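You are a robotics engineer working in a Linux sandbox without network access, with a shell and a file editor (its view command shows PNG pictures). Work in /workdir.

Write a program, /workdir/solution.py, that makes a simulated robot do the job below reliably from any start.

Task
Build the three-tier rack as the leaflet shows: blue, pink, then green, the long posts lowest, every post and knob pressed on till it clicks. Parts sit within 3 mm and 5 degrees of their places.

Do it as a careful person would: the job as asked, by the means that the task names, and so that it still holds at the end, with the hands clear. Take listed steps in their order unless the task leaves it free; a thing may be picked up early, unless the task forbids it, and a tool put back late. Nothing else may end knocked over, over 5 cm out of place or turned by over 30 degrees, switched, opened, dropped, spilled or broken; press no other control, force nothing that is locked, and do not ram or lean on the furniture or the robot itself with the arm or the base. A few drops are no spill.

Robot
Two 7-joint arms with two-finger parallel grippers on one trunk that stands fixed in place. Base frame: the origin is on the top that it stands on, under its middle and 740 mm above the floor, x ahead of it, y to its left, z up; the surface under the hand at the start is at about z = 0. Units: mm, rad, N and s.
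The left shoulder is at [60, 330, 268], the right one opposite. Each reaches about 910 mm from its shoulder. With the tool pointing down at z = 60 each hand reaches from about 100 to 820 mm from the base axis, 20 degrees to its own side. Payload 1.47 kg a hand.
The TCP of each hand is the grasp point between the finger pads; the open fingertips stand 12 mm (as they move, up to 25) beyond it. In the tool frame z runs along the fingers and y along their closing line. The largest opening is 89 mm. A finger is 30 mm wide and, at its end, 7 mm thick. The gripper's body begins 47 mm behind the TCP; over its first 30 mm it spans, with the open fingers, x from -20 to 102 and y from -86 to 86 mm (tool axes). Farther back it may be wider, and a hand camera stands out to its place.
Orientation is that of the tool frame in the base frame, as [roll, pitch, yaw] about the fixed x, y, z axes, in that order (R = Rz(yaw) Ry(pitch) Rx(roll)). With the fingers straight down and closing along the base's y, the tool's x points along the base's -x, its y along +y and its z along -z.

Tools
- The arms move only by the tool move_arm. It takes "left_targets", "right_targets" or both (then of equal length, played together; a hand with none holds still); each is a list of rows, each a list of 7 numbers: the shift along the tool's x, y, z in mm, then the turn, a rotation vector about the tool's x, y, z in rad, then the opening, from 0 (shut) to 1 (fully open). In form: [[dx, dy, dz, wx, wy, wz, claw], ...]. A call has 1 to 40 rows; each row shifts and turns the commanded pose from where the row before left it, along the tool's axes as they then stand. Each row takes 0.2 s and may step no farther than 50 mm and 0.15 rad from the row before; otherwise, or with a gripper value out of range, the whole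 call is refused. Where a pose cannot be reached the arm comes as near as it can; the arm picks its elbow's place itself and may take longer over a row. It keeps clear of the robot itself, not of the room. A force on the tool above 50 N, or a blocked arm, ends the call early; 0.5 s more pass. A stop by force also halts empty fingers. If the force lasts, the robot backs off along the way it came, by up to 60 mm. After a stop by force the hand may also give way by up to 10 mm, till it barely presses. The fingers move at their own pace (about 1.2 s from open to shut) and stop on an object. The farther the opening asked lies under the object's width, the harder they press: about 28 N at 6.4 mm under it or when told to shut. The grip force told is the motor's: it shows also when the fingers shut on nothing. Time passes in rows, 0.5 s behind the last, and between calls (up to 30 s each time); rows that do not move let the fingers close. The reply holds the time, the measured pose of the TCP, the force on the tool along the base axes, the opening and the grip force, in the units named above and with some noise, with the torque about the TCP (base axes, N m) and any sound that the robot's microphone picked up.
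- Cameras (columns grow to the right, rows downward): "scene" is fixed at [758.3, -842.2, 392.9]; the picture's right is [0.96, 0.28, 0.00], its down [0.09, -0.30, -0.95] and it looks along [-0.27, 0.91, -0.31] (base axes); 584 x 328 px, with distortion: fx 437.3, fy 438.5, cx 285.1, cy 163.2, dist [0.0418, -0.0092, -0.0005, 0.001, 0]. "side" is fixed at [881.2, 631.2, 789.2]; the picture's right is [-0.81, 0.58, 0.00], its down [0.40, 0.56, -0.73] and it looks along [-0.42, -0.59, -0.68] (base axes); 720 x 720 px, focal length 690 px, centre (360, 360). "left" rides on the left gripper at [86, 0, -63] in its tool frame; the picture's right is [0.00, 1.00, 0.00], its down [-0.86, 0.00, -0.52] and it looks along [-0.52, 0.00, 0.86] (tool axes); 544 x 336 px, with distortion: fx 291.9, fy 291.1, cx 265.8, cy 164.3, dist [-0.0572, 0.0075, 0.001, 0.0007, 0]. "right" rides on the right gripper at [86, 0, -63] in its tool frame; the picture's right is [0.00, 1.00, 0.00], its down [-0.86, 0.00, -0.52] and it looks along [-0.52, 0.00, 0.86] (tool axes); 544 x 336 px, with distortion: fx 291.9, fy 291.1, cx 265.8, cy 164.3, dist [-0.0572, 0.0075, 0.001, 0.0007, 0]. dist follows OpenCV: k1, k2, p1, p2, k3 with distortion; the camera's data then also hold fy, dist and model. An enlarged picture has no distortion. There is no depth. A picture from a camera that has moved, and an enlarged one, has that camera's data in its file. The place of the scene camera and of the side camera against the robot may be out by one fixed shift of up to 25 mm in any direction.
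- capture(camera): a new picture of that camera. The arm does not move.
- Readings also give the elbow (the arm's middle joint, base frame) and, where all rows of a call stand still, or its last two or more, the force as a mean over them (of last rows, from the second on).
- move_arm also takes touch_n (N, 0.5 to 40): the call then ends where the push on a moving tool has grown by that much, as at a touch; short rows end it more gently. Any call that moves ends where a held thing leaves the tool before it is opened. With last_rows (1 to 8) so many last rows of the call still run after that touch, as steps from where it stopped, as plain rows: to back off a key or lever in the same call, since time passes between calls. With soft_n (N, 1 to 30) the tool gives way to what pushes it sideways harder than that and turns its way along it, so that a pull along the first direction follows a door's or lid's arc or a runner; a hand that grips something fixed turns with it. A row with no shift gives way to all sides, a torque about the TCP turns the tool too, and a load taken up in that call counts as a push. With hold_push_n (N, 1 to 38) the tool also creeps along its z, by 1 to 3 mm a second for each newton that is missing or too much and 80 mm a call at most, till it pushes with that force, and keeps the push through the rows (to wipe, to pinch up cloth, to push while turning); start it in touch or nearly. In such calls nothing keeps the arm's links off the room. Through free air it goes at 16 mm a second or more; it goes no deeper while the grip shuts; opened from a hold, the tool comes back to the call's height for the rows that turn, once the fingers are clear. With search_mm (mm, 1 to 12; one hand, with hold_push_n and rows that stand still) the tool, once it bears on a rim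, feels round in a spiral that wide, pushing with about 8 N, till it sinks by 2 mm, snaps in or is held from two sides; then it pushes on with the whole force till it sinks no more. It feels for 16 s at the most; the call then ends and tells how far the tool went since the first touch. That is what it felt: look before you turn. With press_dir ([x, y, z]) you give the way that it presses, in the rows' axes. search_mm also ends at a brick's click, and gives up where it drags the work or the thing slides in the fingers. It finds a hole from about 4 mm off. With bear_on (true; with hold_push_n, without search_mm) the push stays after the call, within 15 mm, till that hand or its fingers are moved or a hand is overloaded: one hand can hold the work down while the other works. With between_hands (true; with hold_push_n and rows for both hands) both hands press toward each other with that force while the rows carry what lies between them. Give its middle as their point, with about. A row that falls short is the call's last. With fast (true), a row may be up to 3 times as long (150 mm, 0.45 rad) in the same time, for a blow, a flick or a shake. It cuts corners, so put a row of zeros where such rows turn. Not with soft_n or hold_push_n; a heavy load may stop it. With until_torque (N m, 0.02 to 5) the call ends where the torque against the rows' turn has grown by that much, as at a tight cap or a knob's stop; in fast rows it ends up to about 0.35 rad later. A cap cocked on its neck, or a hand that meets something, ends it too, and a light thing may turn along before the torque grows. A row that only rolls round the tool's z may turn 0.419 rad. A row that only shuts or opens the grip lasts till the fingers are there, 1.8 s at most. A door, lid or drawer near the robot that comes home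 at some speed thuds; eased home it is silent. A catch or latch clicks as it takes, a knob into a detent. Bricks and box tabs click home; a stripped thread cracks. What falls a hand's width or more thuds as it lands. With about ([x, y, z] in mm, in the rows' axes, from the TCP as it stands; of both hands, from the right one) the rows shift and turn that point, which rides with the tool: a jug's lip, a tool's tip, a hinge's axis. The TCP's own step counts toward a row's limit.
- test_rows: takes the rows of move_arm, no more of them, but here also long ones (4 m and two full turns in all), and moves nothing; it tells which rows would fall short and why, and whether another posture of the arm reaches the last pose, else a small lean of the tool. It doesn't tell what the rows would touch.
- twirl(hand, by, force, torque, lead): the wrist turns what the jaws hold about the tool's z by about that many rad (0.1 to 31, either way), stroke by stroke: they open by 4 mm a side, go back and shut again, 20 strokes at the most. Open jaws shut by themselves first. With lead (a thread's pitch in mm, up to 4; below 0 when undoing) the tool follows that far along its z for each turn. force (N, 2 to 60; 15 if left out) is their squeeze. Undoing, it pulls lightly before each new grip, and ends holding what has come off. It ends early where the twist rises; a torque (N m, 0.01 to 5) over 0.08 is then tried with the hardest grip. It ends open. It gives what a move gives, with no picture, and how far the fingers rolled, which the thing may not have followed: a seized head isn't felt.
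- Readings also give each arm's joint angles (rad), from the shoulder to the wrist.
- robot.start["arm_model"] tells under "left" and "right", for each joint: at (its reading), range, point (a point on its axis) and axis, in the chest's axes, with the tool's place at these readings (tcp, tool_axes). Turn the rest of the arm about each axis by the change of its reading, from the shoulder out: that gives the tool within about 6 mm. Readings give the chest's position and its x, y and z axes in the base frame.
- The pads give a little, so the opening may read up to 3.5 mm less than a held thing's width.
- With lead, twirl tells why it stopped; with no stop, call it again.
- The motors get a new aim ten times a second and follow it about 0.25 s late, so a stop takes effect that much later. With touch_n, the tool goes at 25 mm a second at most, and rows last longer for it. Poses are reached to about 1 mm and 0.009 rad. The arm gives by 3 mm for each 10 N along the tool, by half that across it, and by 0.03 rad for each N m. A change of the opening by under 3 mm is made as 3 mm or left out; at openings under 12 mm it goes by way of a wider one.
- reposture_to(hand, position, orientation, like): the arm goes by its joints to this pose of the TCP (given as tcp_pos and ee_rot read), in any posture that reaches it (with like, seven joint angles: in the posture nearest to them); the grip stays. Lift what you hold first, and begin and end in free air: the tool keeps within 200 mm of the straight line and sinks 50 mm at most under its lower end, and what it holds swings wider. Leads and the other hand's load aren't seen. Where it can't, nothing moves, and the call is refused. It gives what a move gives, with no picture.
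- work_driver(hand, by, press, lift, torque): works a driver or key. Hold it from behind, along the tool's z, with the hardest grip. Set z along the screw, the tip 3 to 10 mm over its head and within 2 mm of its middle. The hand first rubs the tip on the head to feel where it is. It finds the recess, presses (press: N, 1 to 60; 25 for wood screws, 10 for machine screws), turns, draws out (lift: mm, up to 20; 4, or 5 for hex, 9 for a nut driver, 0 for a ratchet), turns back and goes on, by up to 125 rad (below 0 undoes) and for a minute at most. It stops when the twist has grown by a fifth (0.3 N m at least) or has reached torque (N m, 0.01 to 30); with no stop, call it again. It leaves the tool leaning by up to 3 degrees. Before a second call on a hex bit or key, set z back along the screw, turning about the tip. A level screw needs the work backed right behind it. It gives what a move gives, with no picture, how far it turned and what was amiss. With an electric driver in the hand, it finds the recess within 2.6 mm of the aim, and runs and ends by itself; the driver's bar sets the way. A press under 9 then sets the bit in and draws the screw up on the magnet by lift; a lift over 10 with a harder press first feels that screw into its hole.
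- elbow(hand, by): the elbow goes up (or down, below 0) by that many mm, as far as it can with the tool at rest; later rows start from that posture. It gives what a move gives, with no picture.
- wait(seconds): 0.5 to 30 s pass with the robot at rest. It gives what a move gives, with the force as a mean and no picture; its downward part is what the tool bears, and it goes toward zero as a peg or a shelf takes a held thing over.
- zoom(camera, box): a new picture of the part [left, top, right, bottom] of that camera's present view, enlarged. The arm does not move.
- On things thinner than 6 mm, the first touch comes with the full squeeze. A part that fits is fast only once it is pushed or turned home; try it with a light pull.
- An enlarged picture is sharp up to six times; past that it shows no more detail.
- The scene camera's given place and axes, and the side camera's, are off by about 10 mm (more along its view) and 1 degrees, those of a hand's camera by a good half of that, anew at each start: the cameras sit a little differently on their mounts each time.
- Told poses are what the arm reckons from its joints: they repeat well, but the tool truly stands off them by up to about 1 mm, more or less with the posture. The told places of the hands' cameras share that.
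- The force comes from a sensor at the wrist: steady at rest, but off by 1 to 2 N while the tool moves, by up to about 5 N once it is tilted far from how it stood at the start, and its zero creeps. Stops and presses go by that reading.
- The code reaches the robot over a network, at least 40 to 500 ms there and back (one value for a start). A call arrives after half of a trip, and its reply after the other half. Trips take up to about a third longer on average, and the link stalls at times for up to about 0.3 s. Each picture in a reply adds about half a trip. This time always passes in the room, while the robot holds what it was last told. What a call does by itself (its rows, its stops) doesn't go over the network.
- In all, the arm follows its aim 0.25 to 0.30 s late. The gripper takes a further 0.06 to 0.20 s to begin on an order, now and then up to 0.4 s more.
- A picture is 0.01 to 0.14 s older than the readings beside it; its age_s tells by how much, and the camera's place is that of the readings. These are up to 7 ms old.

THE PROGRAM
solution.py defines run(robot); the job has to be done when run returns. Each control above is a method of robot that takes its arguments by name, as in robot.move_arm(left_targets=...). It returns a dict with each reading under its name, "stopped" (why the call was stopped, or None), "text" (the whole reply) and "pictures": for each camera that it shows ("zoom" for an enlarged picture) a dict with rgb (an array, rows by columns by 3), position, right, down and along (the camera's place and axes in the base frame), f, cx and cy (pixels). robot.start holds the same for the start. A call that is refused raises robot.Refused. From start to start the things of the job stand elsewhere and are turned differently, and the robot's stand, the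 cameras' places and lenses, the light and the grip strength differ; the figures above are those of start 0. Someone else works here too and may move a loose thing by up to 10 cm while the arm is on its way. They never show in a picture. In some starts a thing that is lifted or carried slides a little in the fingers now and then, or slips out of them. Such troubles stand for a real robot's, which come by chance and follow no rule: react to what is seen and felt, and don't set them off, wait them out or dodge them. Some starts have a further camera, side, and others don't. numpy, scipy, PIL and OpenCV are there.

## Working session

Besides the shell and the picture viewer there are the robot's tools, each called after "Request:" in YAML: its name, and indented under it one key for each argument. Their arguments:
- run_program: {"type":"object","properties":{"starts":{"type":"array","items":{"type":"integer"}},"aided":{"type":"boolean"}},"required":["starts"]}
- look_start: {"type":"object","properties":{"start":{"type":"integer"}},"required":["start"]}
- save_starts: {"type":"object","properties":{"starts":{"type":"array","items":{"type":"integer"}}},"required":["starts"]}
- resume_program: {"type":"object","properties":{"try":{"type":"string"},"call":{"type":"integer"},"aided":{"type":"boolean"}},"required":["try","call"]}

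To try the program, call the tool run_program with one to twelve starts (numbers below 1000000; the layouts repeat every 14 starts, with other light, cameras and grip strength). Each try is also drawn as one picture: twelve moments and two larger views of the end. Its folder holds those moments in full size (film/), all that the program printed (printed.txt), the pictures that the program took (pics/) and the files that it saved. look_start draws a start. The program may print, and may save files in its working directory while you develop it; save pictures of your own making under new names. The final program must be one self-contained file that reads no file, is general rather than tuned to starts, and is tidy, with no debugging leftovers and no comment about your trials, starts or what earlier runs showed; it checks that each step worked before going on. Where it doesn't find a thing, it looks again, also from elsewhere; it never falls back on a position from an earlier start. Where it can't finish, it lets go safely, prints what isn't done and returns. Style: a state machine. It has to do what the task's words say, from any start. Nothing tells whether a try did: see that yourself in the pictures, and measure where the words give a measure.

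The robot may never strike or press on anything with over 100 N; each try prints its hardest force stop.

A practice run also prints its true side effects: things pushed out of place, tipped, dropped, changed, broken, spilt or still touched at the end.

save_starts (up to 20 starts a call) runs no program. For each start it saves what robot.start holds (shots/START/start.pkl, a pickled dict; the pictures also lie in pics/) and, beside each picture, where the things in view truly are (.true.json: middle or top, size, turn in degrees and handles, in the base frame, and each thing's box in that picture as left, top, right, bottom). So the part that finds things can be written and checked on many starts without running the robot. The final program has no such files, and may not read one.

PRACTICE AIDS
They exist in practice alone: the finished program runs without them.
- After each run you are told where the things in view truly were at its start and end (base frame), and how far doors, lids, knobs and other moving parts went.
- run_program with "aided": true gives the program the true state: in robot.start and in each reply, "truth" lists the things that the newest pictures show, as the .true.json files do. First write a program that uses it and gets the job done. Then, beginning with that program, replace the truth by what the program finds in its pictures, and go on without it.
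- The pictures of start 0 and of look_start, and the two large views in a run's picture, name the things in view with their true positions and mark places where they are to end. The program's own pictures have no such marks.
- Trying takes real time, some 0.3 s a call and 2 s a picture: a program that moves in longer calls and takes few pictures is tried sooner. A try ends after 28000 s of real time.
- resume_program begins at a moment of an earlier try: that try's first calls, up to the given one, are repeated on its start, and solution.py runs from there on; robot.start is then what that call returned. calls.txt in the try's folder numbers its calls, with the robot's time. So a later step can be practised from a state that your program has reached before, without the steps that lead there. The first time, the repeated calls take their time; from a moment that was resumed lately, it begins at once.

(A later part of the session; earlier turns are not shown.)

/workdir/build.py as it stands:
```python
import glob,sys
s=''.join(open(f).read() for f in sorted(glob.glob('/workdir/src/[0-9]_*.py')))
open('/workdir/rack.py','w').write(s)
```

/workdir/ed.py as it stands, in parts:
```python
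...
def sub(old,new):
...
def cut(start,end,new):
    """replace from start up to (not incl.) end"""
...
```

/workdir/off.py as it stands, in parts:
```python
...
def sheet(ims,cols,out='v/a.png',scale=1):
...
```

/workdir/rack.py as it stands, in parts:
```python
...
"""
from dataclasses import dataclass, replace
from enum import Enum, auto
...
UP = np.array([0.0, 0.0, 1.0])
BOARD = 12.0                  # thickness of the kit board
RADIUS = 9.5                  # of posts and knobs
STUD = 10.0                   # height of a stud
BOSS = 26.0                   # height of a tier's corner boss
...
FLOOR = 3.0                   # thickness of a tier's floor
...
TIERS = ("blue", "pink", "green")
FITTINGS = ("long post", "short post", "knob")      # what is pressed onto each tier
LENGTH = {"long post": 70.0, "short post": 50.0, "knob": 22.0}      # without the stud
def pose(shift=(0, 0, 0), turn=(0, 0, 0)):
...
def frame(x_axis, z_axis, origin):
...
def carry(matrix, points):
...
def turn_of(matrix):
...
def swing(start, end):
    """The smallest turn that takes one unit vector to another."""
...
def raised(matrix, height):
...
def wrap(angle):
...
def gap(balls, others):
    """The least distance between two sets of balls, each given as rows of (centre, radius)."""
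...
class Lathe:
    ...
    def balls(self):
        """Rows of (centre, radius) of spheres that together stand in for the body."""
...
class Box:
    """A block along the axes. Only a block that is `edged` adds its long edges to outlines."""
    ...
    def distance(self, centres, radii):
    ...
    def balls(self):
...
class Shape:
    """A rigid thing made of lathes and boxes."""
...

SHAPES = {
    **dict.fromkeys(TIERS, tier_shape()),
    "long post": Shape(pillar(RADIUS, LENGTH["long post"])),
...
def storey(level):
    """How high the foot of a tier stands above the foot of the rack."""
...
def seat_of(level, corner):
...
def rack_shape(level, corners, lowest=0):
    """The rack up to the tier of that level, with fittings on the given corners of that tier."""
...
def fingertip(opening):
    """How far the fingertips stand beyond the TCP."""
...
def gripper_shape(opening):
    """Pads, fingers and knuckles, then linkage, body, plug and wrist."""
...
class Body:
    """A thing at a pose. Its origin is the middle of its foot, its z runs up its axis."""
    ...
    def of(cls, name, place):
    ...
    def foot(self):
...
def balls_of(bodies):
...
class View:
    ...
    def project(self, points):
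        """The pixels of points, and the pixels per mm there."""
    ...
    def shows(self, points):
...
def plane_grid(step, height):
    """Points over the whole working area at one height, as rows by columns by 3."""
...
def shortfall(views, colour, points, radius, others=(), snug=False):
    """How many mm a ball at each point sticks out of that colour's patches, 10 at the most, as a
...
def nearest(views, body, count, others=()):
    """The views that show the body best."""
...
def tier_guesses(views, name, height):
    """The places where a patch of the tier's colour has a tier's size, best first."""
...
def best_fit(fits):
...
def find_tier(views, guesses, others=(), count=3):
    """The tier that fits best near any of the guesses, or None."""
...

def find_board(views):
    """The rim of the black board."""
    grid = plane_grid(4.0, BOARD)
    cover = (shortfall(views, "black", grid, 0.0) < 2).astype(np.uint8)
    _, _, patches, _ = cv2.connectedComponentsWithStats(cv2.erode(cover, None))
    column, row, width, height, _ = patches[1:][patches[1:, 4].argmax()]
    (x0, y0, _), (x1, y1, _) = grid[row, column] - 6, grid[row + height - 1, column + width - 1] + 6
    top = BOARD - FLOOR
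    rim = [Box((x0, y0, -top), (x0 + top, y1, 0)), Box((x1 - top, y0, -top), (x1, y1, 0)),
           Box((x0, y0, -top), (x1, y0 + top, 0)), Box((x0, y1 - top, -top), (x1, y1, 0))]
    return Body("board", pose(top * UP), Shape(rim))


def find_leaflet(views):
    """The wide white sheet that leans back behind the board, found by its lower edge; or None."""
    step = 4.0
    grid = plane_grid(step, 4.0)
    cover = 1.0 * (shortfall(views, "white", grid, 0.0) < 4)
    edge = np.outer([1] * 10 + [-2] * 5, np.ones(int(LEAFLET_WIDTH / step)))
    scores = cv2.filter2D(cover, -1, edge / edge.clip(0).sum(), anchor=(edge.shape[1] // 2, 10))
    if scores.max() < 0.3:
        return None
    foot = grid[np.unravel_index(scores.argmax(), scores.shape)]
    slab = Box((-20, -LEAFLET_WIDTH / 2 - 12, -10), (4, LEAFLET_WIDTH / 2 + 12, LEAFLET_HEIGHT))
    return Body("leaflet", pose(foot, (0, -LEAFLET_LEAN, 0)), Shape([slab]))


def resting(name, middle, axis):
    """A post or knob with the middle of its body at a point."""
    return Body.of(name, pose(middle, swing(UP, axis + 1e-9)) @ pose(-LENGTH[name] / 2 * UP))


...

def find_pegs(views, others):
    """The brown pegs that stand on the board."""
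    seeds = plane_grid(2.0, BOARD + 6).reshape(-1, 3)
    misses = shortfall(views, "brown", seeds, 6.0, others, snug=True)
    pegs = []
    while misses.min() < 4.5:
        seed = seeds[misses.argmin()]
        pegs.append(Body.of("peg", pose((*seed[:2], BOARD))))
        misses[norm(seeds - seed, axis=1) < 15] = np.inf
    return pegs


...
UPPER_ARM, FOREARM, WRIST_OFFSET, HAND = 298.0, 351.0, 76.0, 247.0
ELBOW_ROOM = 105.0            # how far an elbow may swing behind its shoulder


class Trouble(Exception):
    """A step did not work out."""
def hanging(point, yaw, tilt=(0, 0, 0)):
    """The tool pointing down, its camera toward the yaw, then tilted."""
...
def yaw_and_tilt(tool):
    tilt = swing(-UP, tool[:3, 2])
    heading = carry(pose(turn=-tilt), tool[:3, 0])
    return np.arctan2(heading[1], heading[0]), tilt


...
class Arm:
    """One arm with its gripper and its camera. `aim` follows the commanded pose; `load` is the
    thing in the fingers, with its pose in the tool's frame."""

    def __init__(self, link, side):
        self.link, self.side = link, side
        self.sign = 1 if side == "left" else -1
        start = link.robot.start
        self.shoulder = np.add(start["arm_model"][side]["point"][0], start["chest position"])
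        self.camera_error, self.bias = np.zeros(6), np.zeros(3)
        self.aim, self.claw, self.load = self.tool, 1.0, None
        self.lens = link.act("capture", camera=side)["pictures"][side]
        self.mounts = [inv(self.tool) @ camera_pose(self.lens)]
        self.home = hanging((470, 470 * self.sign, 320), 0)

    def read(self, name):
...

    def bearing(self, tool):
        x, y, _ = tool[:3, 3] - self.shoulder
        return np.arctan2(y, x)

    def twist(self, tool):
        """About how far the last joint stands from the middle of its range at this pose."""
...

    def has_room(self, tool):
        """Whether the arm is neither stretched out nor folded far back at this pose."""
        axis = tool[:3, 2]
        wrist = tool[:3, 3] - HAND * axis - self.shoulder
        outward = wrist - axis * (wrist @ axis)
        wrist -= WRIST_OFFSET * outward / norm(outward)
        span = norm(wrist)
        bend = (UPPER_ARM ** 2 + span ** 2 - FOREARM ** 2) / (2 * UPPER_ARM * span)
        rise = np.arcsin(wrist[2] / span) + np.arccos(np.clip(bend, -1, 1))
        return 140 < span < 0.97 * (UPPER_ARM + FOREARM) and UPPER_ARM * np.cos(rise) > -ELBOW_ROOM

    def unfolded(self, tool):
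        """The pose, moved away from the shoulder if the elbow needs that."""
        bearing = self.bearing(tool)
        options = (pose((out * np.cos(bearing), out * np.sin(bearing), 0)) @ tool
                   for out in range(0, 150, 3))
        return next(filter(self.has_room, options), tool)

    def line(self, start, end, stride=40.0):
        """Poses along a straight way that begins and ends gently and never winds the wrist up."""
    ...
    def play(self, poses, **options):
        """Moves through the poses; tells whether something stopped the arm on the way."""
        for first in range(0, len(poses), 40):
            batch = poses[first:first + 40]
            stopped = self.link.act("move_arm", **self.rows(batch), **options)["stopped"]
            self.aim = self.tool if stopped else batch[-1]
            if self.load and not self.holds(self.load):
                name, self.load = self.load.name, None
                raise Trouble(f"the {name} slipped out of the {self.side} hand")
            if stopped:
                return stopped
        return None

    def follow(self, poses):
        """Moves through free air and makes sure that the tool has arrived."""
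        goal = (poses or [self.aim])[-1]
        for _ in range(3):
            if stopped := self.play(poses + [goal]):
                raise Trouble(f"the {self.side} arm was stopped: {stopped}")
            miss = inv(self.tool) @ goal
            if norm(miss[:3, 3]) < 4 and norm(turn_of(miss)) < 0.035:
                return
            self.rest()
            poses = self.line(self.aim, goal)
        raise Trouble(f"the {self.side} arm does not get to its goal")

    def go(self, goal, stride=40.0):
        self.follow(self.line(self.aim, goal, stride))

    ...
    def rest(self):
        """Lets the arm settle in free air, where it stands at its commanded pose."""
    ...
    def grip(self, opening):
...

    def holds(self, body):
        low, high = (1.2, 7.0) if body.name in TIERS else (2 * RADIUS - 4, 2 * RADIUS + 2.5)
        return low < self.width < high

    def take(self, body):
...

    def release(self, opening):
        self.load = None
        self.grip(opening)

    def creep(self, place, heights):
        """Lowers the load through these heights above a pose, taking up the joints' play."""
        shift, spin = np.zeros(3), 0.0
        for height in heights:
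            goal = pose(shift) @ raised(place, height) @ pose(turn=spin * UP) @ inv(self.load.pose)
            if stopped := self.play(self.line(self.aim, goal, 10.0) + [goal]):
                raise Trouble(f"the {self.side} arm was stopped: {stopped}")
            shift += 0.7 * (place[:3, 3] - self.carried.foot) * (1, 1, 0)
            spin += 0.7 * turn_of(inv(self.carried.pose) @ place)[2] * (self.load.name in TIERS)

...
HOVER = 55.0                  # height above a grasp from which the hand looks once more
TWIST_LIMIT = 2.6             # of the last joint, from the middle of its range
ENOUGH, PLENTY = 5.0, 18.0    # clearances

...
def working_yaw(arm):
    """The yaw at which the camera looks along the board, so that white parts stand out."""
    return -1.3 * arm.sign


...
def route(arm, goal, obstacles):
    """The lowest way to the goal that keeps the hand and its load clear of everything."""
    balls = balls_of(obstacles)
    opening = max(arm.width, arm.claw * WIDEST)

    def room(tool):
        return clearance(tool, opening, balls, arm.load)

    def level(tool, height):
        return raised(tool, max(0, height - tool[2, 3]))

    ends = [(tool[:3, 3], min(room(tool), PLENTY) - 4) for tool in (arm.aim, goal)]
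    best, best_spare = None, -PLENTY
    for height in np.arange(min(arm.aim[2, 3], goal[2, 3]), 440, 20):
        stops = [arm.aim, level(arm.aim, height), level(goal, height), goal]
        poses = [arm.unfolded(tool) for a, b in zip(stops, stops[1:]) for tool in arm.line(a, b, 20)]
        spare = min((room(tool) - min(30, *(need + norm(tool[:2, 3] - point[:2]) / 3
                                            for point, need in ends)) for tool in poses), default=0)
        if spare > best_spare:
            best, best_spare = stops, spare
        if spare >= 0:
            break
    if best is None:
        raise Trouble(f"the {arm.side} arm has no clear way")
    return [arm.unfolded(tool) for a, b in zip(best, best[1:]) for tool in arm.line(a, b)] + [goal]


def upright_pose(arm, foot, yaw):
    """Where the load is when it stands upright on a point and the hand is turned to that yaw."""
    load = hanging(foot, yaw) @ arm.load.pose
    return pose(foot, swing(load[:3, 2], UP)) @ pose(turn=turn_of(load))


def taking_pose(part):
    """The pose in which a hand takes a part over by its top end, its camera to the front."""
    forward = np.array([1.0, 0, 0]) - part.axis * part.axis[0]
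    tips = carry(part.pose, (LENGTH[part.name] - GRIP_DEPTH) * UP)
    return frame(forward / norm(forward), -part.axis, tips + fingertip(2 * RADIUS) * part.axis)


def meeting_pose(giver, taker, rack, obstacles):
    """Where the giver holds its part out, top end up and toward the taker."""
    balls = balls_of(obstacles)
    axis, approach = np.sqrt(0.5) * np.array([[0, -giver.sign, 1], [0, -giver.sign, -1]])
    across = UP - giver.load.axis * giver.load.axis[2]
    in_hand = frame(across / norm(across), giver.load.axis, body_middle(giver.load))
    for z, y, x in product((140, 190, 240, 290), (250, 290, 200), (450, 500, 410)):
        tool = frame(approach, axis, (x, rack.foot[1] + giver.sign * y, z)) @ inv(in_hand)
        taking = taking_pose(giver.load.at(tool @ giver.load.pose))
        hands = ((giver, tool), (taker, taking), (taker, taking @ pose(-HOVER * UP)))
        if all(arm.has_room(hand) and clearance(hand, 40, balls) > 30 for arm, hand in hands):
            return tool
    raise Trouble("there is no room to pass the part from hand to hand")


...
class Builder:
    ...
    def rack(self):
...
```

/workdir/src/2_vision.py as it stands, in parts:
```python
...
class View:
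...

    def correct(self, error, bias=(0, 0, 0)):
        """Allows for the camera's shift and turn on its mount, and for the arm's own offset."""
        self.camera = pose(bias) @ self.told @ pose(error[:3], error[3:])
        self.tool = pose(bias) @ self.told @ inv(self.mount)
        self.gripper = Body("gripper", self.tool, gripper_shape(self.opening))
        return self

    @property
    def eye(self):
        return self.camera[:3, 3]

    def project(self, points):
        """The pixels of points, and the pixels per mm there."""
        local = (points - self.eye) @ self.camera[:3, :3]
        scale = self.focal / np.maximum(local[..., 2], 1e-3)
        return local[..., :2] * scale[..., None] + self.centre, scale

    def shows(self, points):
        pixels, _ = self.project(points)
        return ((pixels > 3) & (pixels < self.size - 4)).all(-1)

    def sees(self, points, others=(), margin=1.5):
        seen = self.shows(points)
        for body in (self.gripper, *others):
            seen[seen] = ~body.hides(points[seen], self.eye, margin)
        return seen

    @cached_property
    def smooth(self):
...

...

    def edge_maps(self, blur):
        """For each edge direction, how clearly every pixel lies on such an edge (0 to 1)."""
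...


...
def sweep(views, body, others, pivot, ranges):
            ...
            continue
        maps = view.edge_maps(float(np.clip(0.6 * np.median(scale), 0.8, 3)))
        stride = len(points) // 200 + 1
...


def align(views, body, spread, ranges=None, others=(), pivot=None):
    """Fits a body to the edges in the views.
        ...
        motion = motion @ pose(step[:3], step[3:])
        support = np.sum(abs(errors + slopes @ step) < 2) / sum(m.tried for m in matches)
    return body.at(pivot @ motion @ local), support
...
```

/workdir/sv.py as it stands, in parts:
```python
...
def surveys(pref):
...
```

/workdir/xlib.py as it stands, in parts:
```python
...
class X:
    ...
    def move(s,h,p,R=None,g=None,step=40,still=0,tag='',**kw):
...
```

```bash
cd /workdir && cat > e2.py <<'EOF'
from ed import *
cut('def find_board(views','def find_leaflet','''def find_board(views):
    """The rim of the black board, placed as if it were a tier with the board's top as its floor."""
    grid = plane_grid(4.0, BOARD)
    cover = shortfall(views, "black", grid, 0.0) < 2
    _, patches = cv2.connectedComponents(cv2.erode(cover.astype(np.uint8), None))
    patch = patches == 1 + np.bincount(patches.ravel(), minlength=2)[1:].argmax()
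    rows, columns = (np.flatnonzero(patch.sum(i) >= 0.45 * patch.sum(i).max()) for i in (1, 0))
    (x0, y0, _), (x1, y1, _) = grid[rows[0], columns[0]] - 6, grid[rows[-1], columns[-1]] + 6
    top = BOARD - FLOOR
    rim = [Box((x0, y0, -top), (x0 + top, y1, 0)), Box((x1 - top, y0, -top), (x1, y1, 0)),
           Box((x0, y0, -top), (x1, y0 + top, 0)), Box((x0, y1 - top, -top), (x1, y1, 0))]
    return Body("board", pose(top * UP), Shape(rim))


''')
cut('def resting(name','def find_pegs','''def floor_under(points, floors):
    """The height of what is under each point: the table, the board or the floor of a tier."""
    heights = np.zeros(np.shape(points)[:-1])
    for body in floors:
        local, bounds = carry(inv(body.pose), points), body.shape.bounds
        inset = 9 * (body.name != "board")
        inside = ((local > bounds.low + inset) & (local < bounds.high - inset))[..., :2].all(-1)
        heights = np.where(inside, body.foot[2] + FLOOR, heights)
    return heights


def resting(name, middle, axis):
    """A post or knob with the middle of its body at a point."""
    return Body.of(name, pose(middle, swing(UP, axis + 1e-9)) @ pose(-LENGTH[name] / 2 * UP))


def body_middle(part):
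    return carry(part.pose, LENGTH[part.name] / 2 * UP)


def heading(yaw):
    return np.array([np.cos(yaw), np.sin(yaw), 0.0])


def yaw_of(vector):
    return np.arctan2(vector[1], vector[0])


def is_upright(body):
    return body.axis[2] > 0.9


def stands(body):
    return abs(body.axis[2]) > 0.9


def settled(part, floor):
    """The part as it comes to rest on a floor of that height."""
    axis = UP * np.sign(part.axis[2]) if stands(part) else heading(yaw_of(part.axis))
    height = floor + (LENGTH[part.name] / 2 if stands(part) else RADIUS)
    return resting(part.name, (*body_middle(part)[:2], height), axis)


def fit_part(views, part, others=(), roam=4.0, sink=1.0, lean=0.0):
    """Fits a loose post or knob near where it is thought to be, whichever way round it lies."""
    def fit(axis):
        guess = resting(part.name, body_middle(part), axis)
        ranges = {0: (roam, 1), 1: (roam, 1), 2: (12 * lean, 3)}
        if not stands(guess):
            ranges.update({4: (lean, 0.1), 5: (0.18, 0.06)})
        pivot = pose(body_middle(part), yaw_of(axis) * UP)
        return align(views, guess, (6, 6, sink, 0.03 * sink, 0.03 * sink, 0.3), ranges, others, pivot)

    if part.name != "knob":
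        return best_fit(map(fit, [part.axis] + [-part.axis] * (not stands(part))))
    knob, support = fit(UP)
    toppled = [-UP, *map(heading, np.arange(12) * np.pi / 6)] * (0.3 < support < 0.85)
    other, other_support = best_fit(map(fit, toppled))
    return (other, other_support) if other_support > support + 0.15 else (knob, support)


def part_guesses(views, names, grid, others):
    """Rows of (merit, kind, middle, axis) for posts and knobs that fit into the white patches."""
    step = grid[1, 0, 0] - grid[0, 0, 0]
    lying = {radius: shortfall(views, "white", grid, radius, others, snug=True)
             for radius in (RADIUS, STUD / 2)}
    cells = np.argwhere(lying[RADIUS] < 6)
    seeds = grid[tuple(cells.T)]
    rows = [np.empty((0, 8))]
    for name in names:
        length = LENGTH[name]
        beads = [(s, RADIUS) for s in np.linspace(0, length - 2 * RADIUS, int(length / 12) + 1)]
        beads += [(length - RADIUS + STUD / 2, STUD / 2)] * (name != "knob")
        for axis in [UP, *map(heading, np.arange(32 * (name != "knob")) * np.pi / 16)]:
            if axis is UP:
                misses = [shortfall(views, "white", seeds + s * UP, radius, others, snug=True)
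                          for s, radius in beads]
            else:
                misses = [lying[radius][tuple((np.rint(cells + s * axis[:2] / step).astype(int)
                                               % grid.shape[:2]).T)] for s, radius in beads]
            merit = (3.5 - np.sqrt(np.mean(np.square(misses), axis=0))) * length
            middles = seeds + (length / 2 - RADIUS) * axis
            kinds = 0 * merit + FITTINGS.index(name)
            rows.append(np.c_[merit, kinds, middles, 0 * middles + axis][merit > 0])
    return np.vstack(rows)


def find_parts(views, wanted, floors, others):
    """Maps the loose posts and knobs to the share of their outline that was found. While fewer
    than wanted are clearly seen on a floor, it also looks for some that lean on other things."""
    grid, found = plane_grid(2.0, RADIUS), {}
    grid[..., 2] += floor_under(grid, floors)
    for lift, lean in ((0, 0.0), (12, 0.5)):
        clear = Counter(part.name for part, support in found.items() if support > 0.7)
        tries = {name: 14 for name, count in wanted.items() if clear[name] < count}
        guesses = part_guesses(views, tries, grid + lift * UP, others) if tries else []
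        while len(guesses):
            row = guesses[guesses[:, 0].argmax()]
            guess = resting(FITTINGS[int(row[1])], row[2:5], row[5:])
            known = [*others, *(part for part, support in found.items() if support > 0.7)]
            alike = guesses[:, 1] == row[1]
            spent = alike & (norm(guesses[:, 2:5] - row[2:5], axis=1) < 9)
            if gap(guess.balls, balls_of(known)) > -8:
                tries[guess.name] -= 1
                part, support = fit_part(nearest(views, guess, 4, known), guess, known, 4, 3, lean)
                flat = settled(part, floor_under(body_middle(part), floors))
                part = flat if abs(flat.balls - part.balls).max() < 4 else part
                rivals = [rival for rival in found if gap(part.balls, rival.balls) < -5]
                if support > max(map(found.get, rivals), default=0.6):
                    found = {p: s for p, s in found.items() if p not in rivals} | {part: support}
                if support > 0.7:
                    spent |= cdist(guesses[:, 2:5], part.balls[:, :3]).min(1) < 14
            guesses = guesses[~(spent if tries[guess.name] else alike)]
    return found


''')
sub('from dataclasses import','from collections import Counter\nfrom dataclasses import')
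sub('''    def edge_maps(self, blur):''','''    @lru_cache(maxsize=24)
    def edge_maps(self, blur):''')
sub('''view.edge_maps(float(np.clip(0.6 * np.median(scale), 0.8, 3)))''','''view.edge_maps(float(np.clip(np.round(3 * np.median(scale)) / 5, 0.8, 3)))''')
EOF
python3 e2.py && python3 build.py && cat > t2.py <<'EOF'
from sv import *
import sys,rack
for run,W,T,level,occ,fix in surveys(sys.argv[1]):
    t0=time.time()
    board=find_board(W); leaflet=find_leaflet(W); fx=[board]+[leaflet]*bool(leaflet)
    top=find_tier(W,tier_guesses(W,TIERS[level],BOARD+storey(level)),fx[1:])
    if top is None: print(run,'no top'); continue
    base=pose((*top.foot[:2],BOARD),yaw_of(top.pose[:3,0])*UP)
    z={0:78,1:164,2:221}[level]
    occ=[c for c in range(4) if any(t['name']==FITTINGS[level] or FITTINGS[level] in t['name'] for t in T if abs(t['centre'][2]-z)<3 and norm(carry(base,seat_of(level,c))[:2]-t['centre'][:2])<8)]
    known=[Body('rack',base,rack_shape(level,frozenset(occ))),*fx[1:]]
    tiers=[t for t in (find_tier(W,tier_guesses(W,n,BOARD),known) for n in TIERS[level+1:]) if t]
    wanted={FITTINGS[l]:4-len(occ)*(l==level) for l in range(level,3)}
    t1=time.time()
    F=find_parts(W,wanted,[board,top,*tiers],known+tiers)
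    out=[]; P=[t for t in T if ('post' in t['name'] or 'knob' in t['name']) and t['centre'][2] not in(78,164,221)]; sup=[]; err=[0]
    for p,s in F.items():
        m=[t for t in P if p.name in t['name'] and norm(t['centre']-p.middle)<8]
        if m:
            P.remove(m[0]); sup.append(s); err.append(norm(m[0]['centre']-p.middle))
            if (m[0]['tilt']<20)!=is_upright(p): out.append(('ATT',p.name,m[0]['tilt'],p.axis))
        else: out.append(('ghost',p.name,np.round(p.middle).tolist(),'%.1f %.2f'%(p.axis[2],s)))
    b=board.shape.bounds
    print(run[-2:],W[0].index,level,b.low[0],'t %.0f %.0f'%(t1-t0,time.time()-t1),'min %.2f err %.1f'%(min(sup,default=1),max(err)),*out,*[('MISSED',t['name'],t['centre'],t['tilt']) for t in P],flush=True)
EOF
(python3 t2.py 011_start5 > v/o1.txt 2>&1 & python3 t2.py 011_start6 > v/o2.txt 2>&1; wait); cat v/o1.txt v/o2.txt
```

```text
Traceback (most recent call last):
  File "/workdir/t2.py", line 15, in <module>
    F=find_parts(W,wanted,[board,top,*tiers],known+tiers)
  File "/workdir/rack.py", line 766, in find_parts
    part, support = fit_part(nearest(views, guess, 4, known), guess, known, 4, 3, lean)
                    ~~~~~~~~^^^^^^^^^^^^^^^^^^^^^^^^^^^^^^^^^^^^^^^^^^^^^^^^^^^^^^^^^^^
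  File "/workdir/rack.py", line 718, in fit_part
    toppled = [-UP, *map(heading, np.arange(12) * np.pi / 6)] * (0.3 < support < 0.85)
              ~~~~~~~~~~~~~~~~~~~~~~~~~~~~~~~~~~~~~~~~~~~~~~~~^~~~~~~~~~~~~~~~~~~~~~~~
TypeError: can't multiply sequence by non-int of type 'numpy.bool'
Traceback (most recent call last):
  File "/workdir/t2.py", line 15, in <module>
    F=find_parts(W,wanted,[board,top,*tiers],known+tiers)
  File "/workdir/rack.py", line 766, in find_parts
    part, support = fit_part(nearest(views, guess, 4, known), guess, known, 4, 3, lean)
                    ~~~~~~~~^^^^^^^^^^^^^^^^^^^^^^^^^^^^^^^^^^^^^^^^^^^^^^^^^^^^^^^^^^^
  File "/workdir/rack.py", line 718, in fit_part
    toppled = [-UP, *map(heading, np.arange(12) * np.pi / 6)] * (0.3 < support < 0.85)
              ~~~~~~~~~~~~~~~~~~~~~~~~~~~~~~~~~~~~~~~~~~~~~~~~^~~~~~~~~~~~~~~~~~~~~~~~
TypeError: can't multiply sequence by non-int of type 'numpy.bool'
```

```bash
cd /workdir && cat > e3.py <<'EOF'
from ed import *
sub('''        support = np.sum(abs(errors + slopes @ step) < 2) / sum(m.tried for m in matches)''','''        support = int(np.sum(abs(errors + slopes @ step) < 2)) / sum(m.tried for m in matches)''')
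sub('''    return abs(body.axis[2]) > 0.9''','''    return bool(abs(body.axis[2]) > 0.9)''')
EOF
python3 e3.py; python3 build.py; (python3 t2.py 011_start5 > v/o1.txt 2>&1 & python3 t2.py 011_start6 > v/o2.txt 2>&1; wait); cat v/o1.txt v/o2.txt
```

```text
56 0 0 284.0 t 3 3 min 0.90 err 2.1
56 56 1 428.0 t 2 9 min 0.77 err 2.1 ('ghost', 'knob', [425.0, 288.0, 23.0], '-0.0 0.73') ('MISSED', 'short post', [409.0, 300.0, 22.0], 90)
56 77 1 428.0 t 2 3 min 0.84 err 2.3 ('ghost', 'short post', [660.0, -223.0, 10.0], '0.0 0.67')
57 0 0 284.0 t 3 1 min 0.89 err 2.3
58 0 0 288.0 t 3 2 min 0.88 err 1.8
58 30 0 288.0 t 3 4 min 0.89 err 1.7
58 45 0 288.0 t 3 3 min 0.89 err 1.8 ('ghost', 'long post', [662.0, -314.0, 4.0], '-0.0 0.71') ('ghost', 'short post', [662.0, -383.0, 10.0], '0.0 0.75') ('ghost', 'long post', [662.0, -219.0, 5.0], '-0.0 0.71')
58 56 0 288.0 t 3 2 min 0.85 err 1.9
58 67 0 288.0 t 3 2 min 0.90 err 1.7
59 0 0 284.0 t 3 2 min 0.90 err 2.1
59 66 1 444.0 t 2 1 min 0.87 err 1.9
59 83 1 444.0 t 2 2 min 0.88 err 2.0
59 95 1 292.0 t 2 2 min 0.94 err 2.2
59 106 1 292.0 t 2 1 min 0.93 err 2.4
60 0 0 284.0 t 3 3 min 0.83 err 2.3
60 66 1 384.0 t 2 1 min 0.91 err 1.3
60 77 1 400.0 t 2 2 min 0.92 err 1.0
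60 88 1 404.0 t 2 2 min 0.91 err 1.7
60 115 2 376.0 t 1 3 min 0.97 err 0.6 ('ghost', 'knob', [661.0, -467.0, 10.0], '0.0 0.61') ('ghost', 'knob', [276.0, 67.0, 10.0], '0.0 0.61')
61 0 0 284.0 t 3 2 min 0.87 err 1.7
61 42 0 408.0 t 2 2 min 0.85 err 2.1
61 52 0 288.0 t 3 2 min 0.86 err 2.1 ('ghost', 'long post', [662.0, -255.0, 5.0], '-0.0 0.89')
61 62 0 416.0 t 3 2 min 0.86 err 2.3
61 72 0 284.0 t 3 2 min 0.92 err 2.4 ('ghost', 'short post', [661.0, -481.0, 10.0], '0.0 0.71')
62 0 0 284.0 t 3 2 min 0.90 err 1.8
62 103 2 372.0 t 1 1 min 0.75 err 1.2
62 119 2 312.0 t 1 13 min 1.00 err 0.0 ('MISSED', 'rack knob', [430.0, 27.0, 197.0], 90)
62 129 2 296.0 t 1 2 min 0.73 err 0.6
62 139 2 324.0 t 1 3 min 0.74 err 0.7 ('ghost', 'knob', [661.0, -488.0, 10.0], '0.0 0.63') ('ghost', 'knob', [661.0, -513.0, 10.0], '0.0 0.63')
64 0 0 280.0 t 2 2 min 0.86 err 2.0
64 38 0 436.0 t 2 7 min 0.91 err 1.7
64 98 2 300.0 t 1 1 min 0.94 err 1.0
64 108 2 304.0 t 1 1 min 0.94 err 0.9
65 0 0 284.0 t 2 2 min 0.89 err 1.8
65 61 1 420.0 t 2 2 min 0.89 err 2.7
66 0 0 280.0 t 2 2 min 0.90 err 2.1 ('ghost', 'short post', [661.0, -501.0, 10.0], '0.0 0.66')
66 95 2 396.0 t 1 1 min 0.94 err 1.0
66 105 2 376.0 t 1 10 min 0.93 err 0.7 ('ghost', 'knob', [651.0, 138.0, 23.0], '-0.0 0.62')
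66 119 2 376.0 t 1 1 min 0.98 err 0.1
66 133 2 368.0 t 1 12 min 1.00 err 0.0 ('MISSED', 'rack knob', [473.0, 90.0, 226.0], 34)
67 0 0 280.0 t 2 2 min 0.77 err 2.4
67 56 1 392.0 t 1 1 min 0.84 err 1.8
67 73 1 404.0 t 2 3 min 0.84 err 1.9 ('ghost', 'short post', [661.0, -112.0, 5.0], '-0.0 0.64')
67 85 1 396.0 t 2 1 min 0.83 err 1.8
67 97 1 392.0 t 2 2 min 0.82 err 1.8
68 0 0 284.0 t 2 1 min 0.88 err 2.1
68 101 2 412.0 t 1 1 min 0.99 err 1.3
68 113 2 332.0 t 1 1 min 1.00 err 0.1
68 132 2 356.0 t 1 1 min 0.98 err 0.1
```

```bash
cd /workdir && cat > e4.py <<'EOF'
from ed import *
cut('def find_board(views','def find_leaflet','''def find_board(views):
    """The rim of the black board, placed like a tier whose floor is the board's top."""
    step = 4.0
    grid = plane_grid(step, BOARD)
    cover = 1.0 * (shortfall(views, "black", grid, 0.0) < 2)
    scores = cv2.blur(cover, (int(BOARD_WIDTH / step), int(BOARD_DEPTH / step)))
    middle = grid[np.unravel_index(scores.argmax(), scores.shape)]
    return Body.of("board", pose(middle - FLOOR * UP))


''')
sub('''SHAPES = {
''','''def board_rim():
    x, y, size = BOARD_DEPTH / 2, BOARD_WIDTH / 2, BOARD - FLOOR
    return Shape(Box((side * x, side * y, 0), (side * far_x, side * far_y, -size))
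                 for side in (1, -1) for far_x, far_y in ((x - size, -y), (-x, y - size)))


SHAPES = {
    "board": board_rim(),
''')
sub('''BOARD = 12.0                  # thickness of the kit board
''','''BOARD = 12.0                  # thickness of the kit board
BOARD_DEPTH, BOARD_WIDTH = 350.0, 800.0
''')
sub('''    grid[..., 2] += floor_under(grid, floors)
''','''    grid = grid[grid[:, 0, 0] < board.foot[0] + BOARD_DEPTH / 2 + TABLE_MARGIN]
    floors = [board, *tiers]
    grid[..., 2] += floor_under(grid, floors)
''')
sub('def find_parts(views, wanted, floors, others):','def find_parts(views, wanted, board, tiers, others):')
sub('''BOARD_DEPTH, BOARD_WIDTH = 350.0, 800.0
''','''BOARD_DEPTH, BOARD_WIDTH = 350.0, 800.0
TABLE_MARGIN = 15.0           # from the board's front edge to the table's
''')
EOF
python3 e4.py; python3 build.py; sed -i 's/\[board,top,\*tiers\]/board,[top,*tiers]/; s/b.low\[0\]/board.foot[:2]/' t2.py
cat > t1.py <<'EOF'
from sv import *
import rack
S=list(surveys('011_start56'))
run,W,T,level,occ,fix=S[1]
print([t for t in T if 'short' in t['name'] or 'green' in t['name']])
p=resting('short post',(409,300,21.5),heading(0))
sheet([cv2.getRectSubPix(cv2.resize(v.rgb,None,fx=3,fy=3,interpolation=cv2.INTER_CUBIC),(300,300),tuple(map(float,v.project(p.middle)[0]*3))) for v in W if v.shows(p.middle)],4)
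EOF
python3 t1.py
```

```text
[{'name': 'green rack tier', 'centre': [382.0, -291.0, 30.0], 'size': [205.0, 135.0, 36.0], 'yaw': 105.0, 'tilt': 0, 'foot_top_z': [12.0, 48.0]}, {'name': 'short post', 'centre': [541.0, 165.0, 22.0], 'size': [19.0, 19.0, 60.0], 'yaw': -107.0, 'tilt': 90, 'foot_top_z': [10.0, 33.0]}, {'name': 'short post', 'centre': [558.0, 7.0, 22.0], 'size': [19.0, 19.0, 60.0], 'yaw': -132.0, 'tilt': 90, 'foot_top_z': [10.0, 33.0]}, {'name': 'short post', 'centre': [409.0, 300.0, 22.0], 'size': [19.0, 19.0, 60.0], 'yaw': -129.0, 'tilt': 90, 'foot_top_z': [8.0, 35.0]}, {'name': 'short post', 'centre': [513.0, 115.0, 22.0], 'size': [19.0, 19.0, 60.0], 'yaw': -86.0, 'tilt': 90, 'foot_top_z': [11.0, 32.0]}]
```

View /workdir/v/a.png

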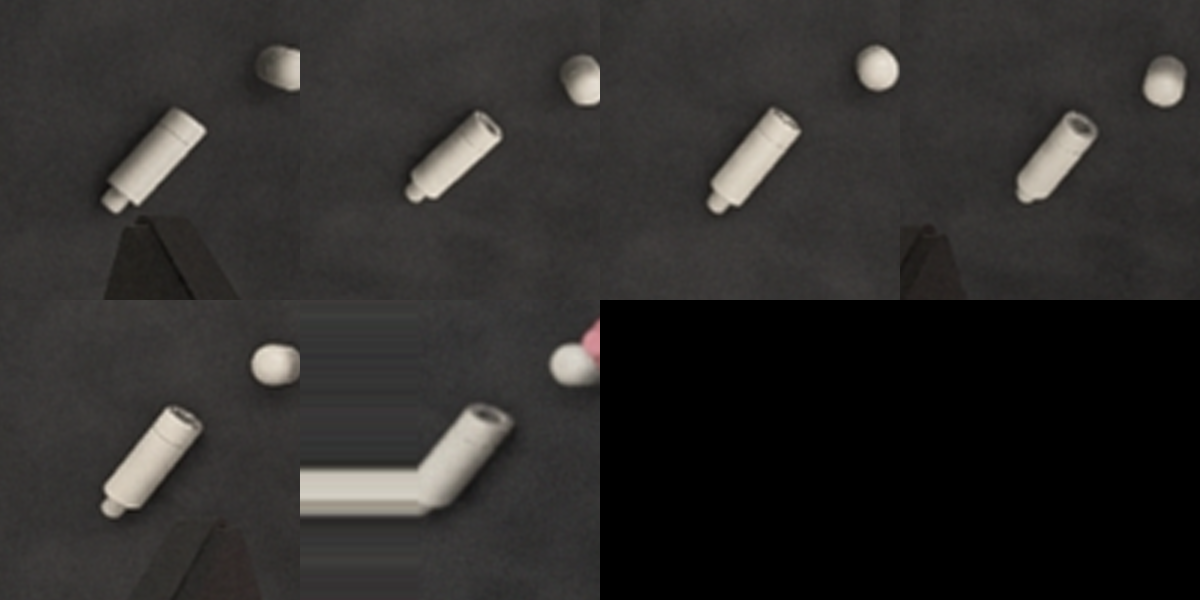

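```bash
cd /workdir && cat > e5.py <<'EOF'
from ed import *
sub('''            known = [*others, *(part for part, support in found.items() if support > 0.7)]
''','''            known = [*others, *(part for part, support in found.items()
                                if support > 0.7 and LENGTH[part.name] >= LENGTH[guess.name])]
''')
# arms
sub('''ELBOW_ROOM = 105.0            # how far an elbow may swing behind its shoulder
''','''ELBOW_ROOM = 105.0            # how far an elbow may swing behind its shoulder
POSTURE = [0.1, -0.2, -0.4, 2.0, -0.1, 1.4, -0.3]       # elbow up, no joint near its limit
''')
sub('''        self.aim, self.claw, self.load = self.tool, 1.0, None
''','''        self.aim, self.claw, self.load, self.girth = self.tool, 1.0, None, 0.0
''')
sub('''    thing in the fingers, with its pose in the tool's frame."""''','''    thing in the fingers, with its pose in the tool's frame, and `girth` its width there."""''')
sub('''    def bearing(self, tool):
        x, y, _ = tool[:3, 3] - self.shoulder
        return np.arctan2(y, x)
''','''    @property
    def holds(self):
        return max(1.2, self.girth - 4) < self.width < self.girth + 3

    @property
    def is_home(self):
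        return np.allclose(self.aim, self.home)

    @property
    def is_contorted(self):
        """Whether the shoulder has wandered off the posture; at home there is less leeway."""
        joints = self.read("joint angles")
        return joints[0] > 1.9 or abs(joints[2] - POSTURE[2]) > (0.25 if self.is_home else 1.1)

    def bearing(self, tool):
        return yaw_of(tool[:3, 3] - self.shoulder)
''')
cut('    def has_room(self','    def unfolded','''    def has_room(self, tool):
        """Whether elbow and wrist stay bent at this pose, without the arm folding far back."""
        axis = tool[:3, 2]
        wrist = tool[:3, 3] - HAND * axis - self.shoulder
        outward = wrist - axis * (wrist @ axis)
        wrist -= WRIST_OFFSET * outward / norm(outward)
        span = norm(wrist)
        bend = (UPPER_ARM ** 2 + span ** 2 - FOREARM ** 2) / (2 * UPPER_ARM * span)
        rise = np.arcsin(wrist[2] / span) + np.arccos(np.clip(bend, -1, 1))
        forearm = wrist - UPPER_ARM * (np.cos(rise) * heading(yaw_of(wrist)) + np.sin(rise) * UP)
        return (140 < span < 0.97 * (UPPER_ARM + FOREARM) and forearm @ axis < 0.83 * FOREARM
                and UPPER_ARM * np.cos(rise) > -ELBOW_ROOM)

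    def reaches(self, tool):
        return abs(self.twist(tool)) < TWIST_LIMIT and self.has_room(tool)

''')
sub('''TWIST_LIMIT = 2.6             # of the last joint, from the middle of its range
''','')
sub('''POSTURE = [''','''TWIST_LIMIT = 2.6             # of the last joint, from the middle of its range
POSTURE = [''')
sub('''    heading = carry(pose(turn=-tilt), tool[:3, 0])
    return np.arctan2(heading[1], heading[0]), tilt''','''    return yaw_of(carry(pose(turn=-tilt), tool[:3, 0])), tilt''')
sub('if self.load and not self.holds(self.load):','if self.load and not self.holds:')
cut('    def follow(self','    def go(self','''    def move(self, poses):
        if stopped := self.play(poses):
            raise Trouble(f"the {self.side} arm was stopped: {stopped}")

    def follow(self, poses):
        """Moves through free air and makes sure that the tool has arrived."""
        goal = (poses or [self.aim])[-1]
        for _ in range(3):
            self.move(poses + [goal])
            miss = inv(self.tool) @ goal
            if norm(miss[:3, 3]) < 3 and norm(turn_of(miss)) < 0.035:
                return
            self.rest()
            if norm(miss[:3, 3]) > 12:
                break
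            poses = self.line(self.aim, goal)
        raise Trouble(f"the {self.side} arm does not get to its goal")

    def reposture(self):
        """Goes home by the joints, into the posture that leaves them the most play."""
        told = pose(-self.bias) @ self.home
        self.link.act("reposture_to", hand=self.side, position=told[:3, 3].tolist(), like=POSTURE,
                      orientation=Rotation.from_matrix(told[:3, :3]).as_euler("xyz").tolist())
        self.rest()
        self.go(self.home)

''')
cut('    def holds(self, body)','    def release','''    def take(self, body, planned, girth):
        """Shuts the fingers, which centre the body between them, at about the planned pose."""
        self.grip(0)
        self.girth = girth
        if not self.holds:
            raise Trouble(f"the {self.side} hand did not get hold of the {body.name}")
        miss = inv(self.tool) @ planned
        miss = pose(miss[:3, 3] * (1, 0, 1), turn_of(miss) * (0, 1, 0))
        self.load = body.at(miss @ inv(planned) @ body.pose)

''')
sub('''            if stopped := self.play(self.line(self.aim, goal, 10.0) + [goal]):
                raise Trouble(f"the {self.side} arm was stopped: {stopped}")
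''','''            self.move(self.line(self.aim, goal, 10.0) + [goal])
''')
sub('''        self.follow(self.line(self.aim, goal, stride))''','''        self.follow(self.line(self.aim, goal, stride) or [goal])''')
sub('''        goal = (poses or [self.aim])[-1]''','''        goal = poses[-1]''')
EOF
python3 e5.py
cat > src/5_planning.py <<'EOF'

# -------------------------------------------------------------------------------- planning

PAD = 16.0                    # half the width of a finger pad
GRIP_DEPTH = 22.0             # how much of an upright post's body the pads cover
HOVER = 55.0                  # height above a grasp from which the hand looks once more
ENOUGH, PLENTY = 5.0, 18.0    # clearances
PITCHES = (0, 0.18, -0.18, 0.35, -0.35, 0.52, -0.52, 0.7)      # above 0, the camera is raised


def clearance(tool, opening, balls, load=None):
    """The room that the hand and its load have. The fingers need a third as much as the rest."""
    balls = balls[norm(balls[:, :3] - carry(tool, -90 * UP), axis=1) < 300]
    centres = carry(inv(tool), balls[:, :3])
    boxes = gripper_shape(round(opening)).solids + CAMERA_BOXES
    room = [box.distance(centres, balls[:, 3]) * (3 if box.high[2] > 0 else 1) for box in boxes]
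    if load:
        room.append(load.shape.bounds.distance(carry(inv(load.pose), centres), balls[:, 3]))
    return min(room)


@dataclass
class Grasp:
    """A way to hold a body: the tool's pose, the body's width there, and how far to open first."""
    body: Body
    tool: np.ndarray
    girth: float
    merit: float
    arm: Arm = None
    opening: float = WIDEST


def pinch(tips, yaw, pitch=0.0, girth=2 * RADIUS):
    """The tool's pose with the middle between its fingertips at a point."""
    return hanging(tips, yaw) @ pose(turn=(0, pitch, 0)) @ pose(-fingertip(girth) * UP)


def tier_grasps(tier):
    """A tier is taken by one of its walls, best in the middle of a long one."""
    spots = [(-abs(x) / 5, (x, y, 6), 0) for x in (0, -20, 20, -45, 45) for y in (HALF_Y, -HALF_Y)]
    spots += [(-12, (x, 0, 6), np.pi / 2) for x in (HALF_X, -HALF_X)]
    return [Grasp(tier, tier.pose @ pinch(tips, yaw + flip), FLOOR, merit)
            for (merit, tips, yaw), flip in product(spots, (0, np.pi))]


def side_grasps(part, places, pitches):
    """Grasps across a part: at the top of one that stands, at the given places along one that
    lies. The pads have to cover enough of its axis."""
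    length = LENGTH[part.name]
    core = carry(part.pose, np.outer(np.arange(1, length - 1), UP))
    for pitch in pitches:
        dip = 2.5 + PAD * np.sin(abs(pitch))
        if stands(part):
            tips = body_middle(part) + (max(length - GRIP_DEPTH, dip, 5) - length / 2) * UP
            spots = [(0, tips, yaw) for yaw in np.arange(24) * np.pi / 12]
        else:
            spots = [(abs(along - places[0]) / 8, carry(part.pose, along * UP) + (dip - RADIUS) * UP,
                      yaw_of(side * part.axis)) for along in places for side in (1, -1)]
        for cost, tips, yaw in spots:
            tool = pinch(tips, yaw, pitch)
            x, _, z = carry(inv(tool), core).T
            if np.sum((abs(x) < PAD - 1) & (z < fingertip(2 * RADIUS) - 2)) >= 8:
                yield Grasp(part, tool, 2 * RADIUS, -cost - 25 * abs(pitch - pitches[0]))


def end_grasps(part):
    """Grasps from end to end of a part that lies."""
    girth = LENGTH[part.name] + STUD * (part.name != "knob")
    for side, shift in product((1, -1), (0, 9, -9)) if abs(part.axis[2]) < 0.1 else ():
        yaw = yaw_of(part.axis) + side * np.pi / 2
        tips = carry(part.pose, girth / 2 * UP) + (2.5 - RADIUS) * UP + shift * heading(yaw)
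        yield Grasp(part, pinch(tips, yaw, 0, girth), girth, -14 - abs(shift) / 5)


def fitting_grasps(body):
    """Grasps from which a body can go onto the rack. A post that lies is taken by its socket end,
    which leaves the other end free for the other hand."""
    if body.name in TIERS:
        return tier_grasps(body)
    if is_upright(body):
        return list(side_grasps(body, (), PITCHES[:5]))
    if stands(body) or body.name == "knob":
        return []
    return [grasp for grasp in side_grasps(body, (0, 5, -5), PITCHES[:5])
            if grasp.tool[:3, 2] @ body.axis > -0.05]


def turning_grasps(part):
    """Grasps that lean far toward a toppled knob's foot, so that the hand can turn it upright."""
    if part.name != "knob" or is_upright(part):
        return []
    return [grasp for grasp in side_grasps(part, (20, 18, 22, 16), (0.8, 0.7, 0.6))
            if grasp.tool[:3, 0] @ part.axis < 0]


def moving_grasps(part):
    """Any grasp by which a part can be lifted."""
    if part.name in TIERS:
        return []
    middle = LENGTH[part.name] / 2
    return [*side_grasps(part, np.r_[middle, -5:2 * middle + 6:5], PITCHES), *end_grasps(part)]


def working_yaw(arm):
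    """The yaw at which the camera looks along the board, so that white parts stand out."""
    return -1.3 * arm.sign


def is_alike(tool, other):
    miss = inv(tool) @ other
    return norm(miss[:3, 3]) < 20 and norm(turn_of(miss)) < 0.8


def best_grasp(arms, grasps, obstacles, failed=(), near=None):
    """The roomiest and most natural grasp, or None. It keeps away from tool poses that have
    failed, and close to the tool pose `near`."""
    balls = balls_of(obstacles)
    options = []
    for arm, grasp in product(arms, grasps):
        tool = grasp.tool
        liked = working_yaw(arm) if near is None else yaw_and_tilt(near)[0]
        turn = abs(wrap(yaw_and_tilt(tool)[0] - liked)) * (1 if near is None else 10)
        across = max(0, -arm.sign * tool[1, 3]) / 10
        doubt = 6 * sum(is_alike(tool, other) for other in failed)
        options.append(replace(grasp, arm=arm, merit=grasp.merit - turn - across - doubt))
    best = None
    for grasp in sorted(options, key=lambda grasp: -grasp.merit):
        for spare, cost in ((15, 0), (9, 2), (5, 6)):
            if best and best.merit >= grasp.merit + PLENTY - cost or not grasp.arm.reaches(grasp.tool):
                break
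            opening, room = min(grasp.girth + spare, WIDEST), PLENTY
            for height in (0, 25, 60, 110, 170):
                if room >= ENOUGH:
                    room = min(room, clearance(raised(grasp.tool, height), opening, balls))
            if room >= ENOUGH and (best is None or grasp.merit + room - cost > best.merit):
                best = replace(grasp, opening=opening, merit=grasp.merit + room - cost)
    return best


def route(arm, goal, obstacles):
    """The lowest way to the goal that keeps the hand and its load clear of everything."""
    balls = balls_of(obstacles)
    opening = max(arm.width, arm.claw * WIDEST)

    def room(tool):
        return clearance(tool, opening, balls, arm.load)

    def way(height, stride):
        lifted = [raised(tool, max(0, height - tool[2, 3])) for tool in (arm.aim, goal)]
        legs = zip([arm.aim, *lifted], [*lifted, goal])
        return [arm.unfolded(tool) for start, end in legs for tool in arm.line(start, end, stride)]

    def spare(tool):
        return room(tool) - min(30, *(need + norm(tool[:2, 3] - xy) / 3 for xy, need in ends))

    ends = [(tool[:2, 3], min(room(tool), PLENTY) - 4) for tool in (arm.aim, goal)]
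    best, best_spare = None, -PLENTY
    for height in np.arange(min(arm.aim[2, 3], goal[2, 3], 420), 440, 20):
        least = min(map(spare, way(height, 20)), default=0)
        if least > best_spare:
            best, best_spare = height, least
        if least >= 0:
            break
    if best is None:
        raise Trouble(f"the {arm.side} arm has no clear way")
    return way(best, 40) + [goal]


def upright_pose(arm, foot, yaw):
    """Where the load is when it stands upright on a point and the hand is turned to that yaw."""
    load = hanging(foot, yaw) @ arm.load.pose
    return pose(foot, swing(load[:3, 2], UP)) @ pose(turn=turn_of(load))


def landing_pose(arm, spot, attitude):
    """The tool's pose, turned like `attitude`, with its part over a spot and touching the floor."""
    tool = pose(spot - body_middle(arm.load.at(attitude @ arm.load.pose))) @ attitude
    part = arm.load.at(tool @ arm.load.pose)
    rise = abs(part.axis[2])
    drop = LENGTH[part.name] / 2 * rise + RADIUS * np.sqrt(max(0, 1 - rise ** 2))
    tips = carry(tool, [(x, 0, fingertip(arm.girth)) for x in (PAD, -PAD)])
    return raised(tool, max(drop, spot[2] + 1 - tips[:, 2].min()))


def taking_pose(part):
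    """The pose in which a hand takes a part over by its top end, its camera to the front."""
    forward = np.array([1.0, 0, 0]) - part.axis * part.axis[0]
    tips = carry(part.pose, (LENGTH[part.name] - GRIP_DEPTH) * UP)
    return frame(forward / norm(forward), -part.axis, tips + fingertip(2 * RADIUS) * part.axis)


def meeting_pose(giver, taker, rack, obstacles):
    """Where the giver holds its part out, top end up and toward the taker."""
    balls = balls_of(obstacles)
    axis, approach = np.sqrt(0.5) * np.array([[0, -giver.sign, 1], [0, -giver.sign, -1]])
    across = UP - giver.load.axis * giver.load.axis[2]
    in_hand = frame(across / norm(across), giver.load.axis, body_middle(giver.load))
    for z, y, x in product((140, 190, 240, 290), (250, 290, 200), (450, 500, 410)):
        tool = frame(approach, axis, (x, rack.foot[1] + giver.sign * y, z)) @ inv(in_hand)
        taking = taking_pose(giver.load.at(tool @ giver.load.pose))
        hands = ((giver, tool), (taker, taking), (taker, taking @ pose(-HOVER * UP)))
        if all(arm.has_room(hand) and clearance(hand, 40, balls) > 30 for arm, hand in hands):
            return tool
    raise Trouble("there is no room to pass the part from hand to hand")

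EOF
```

```text
(no output)
```

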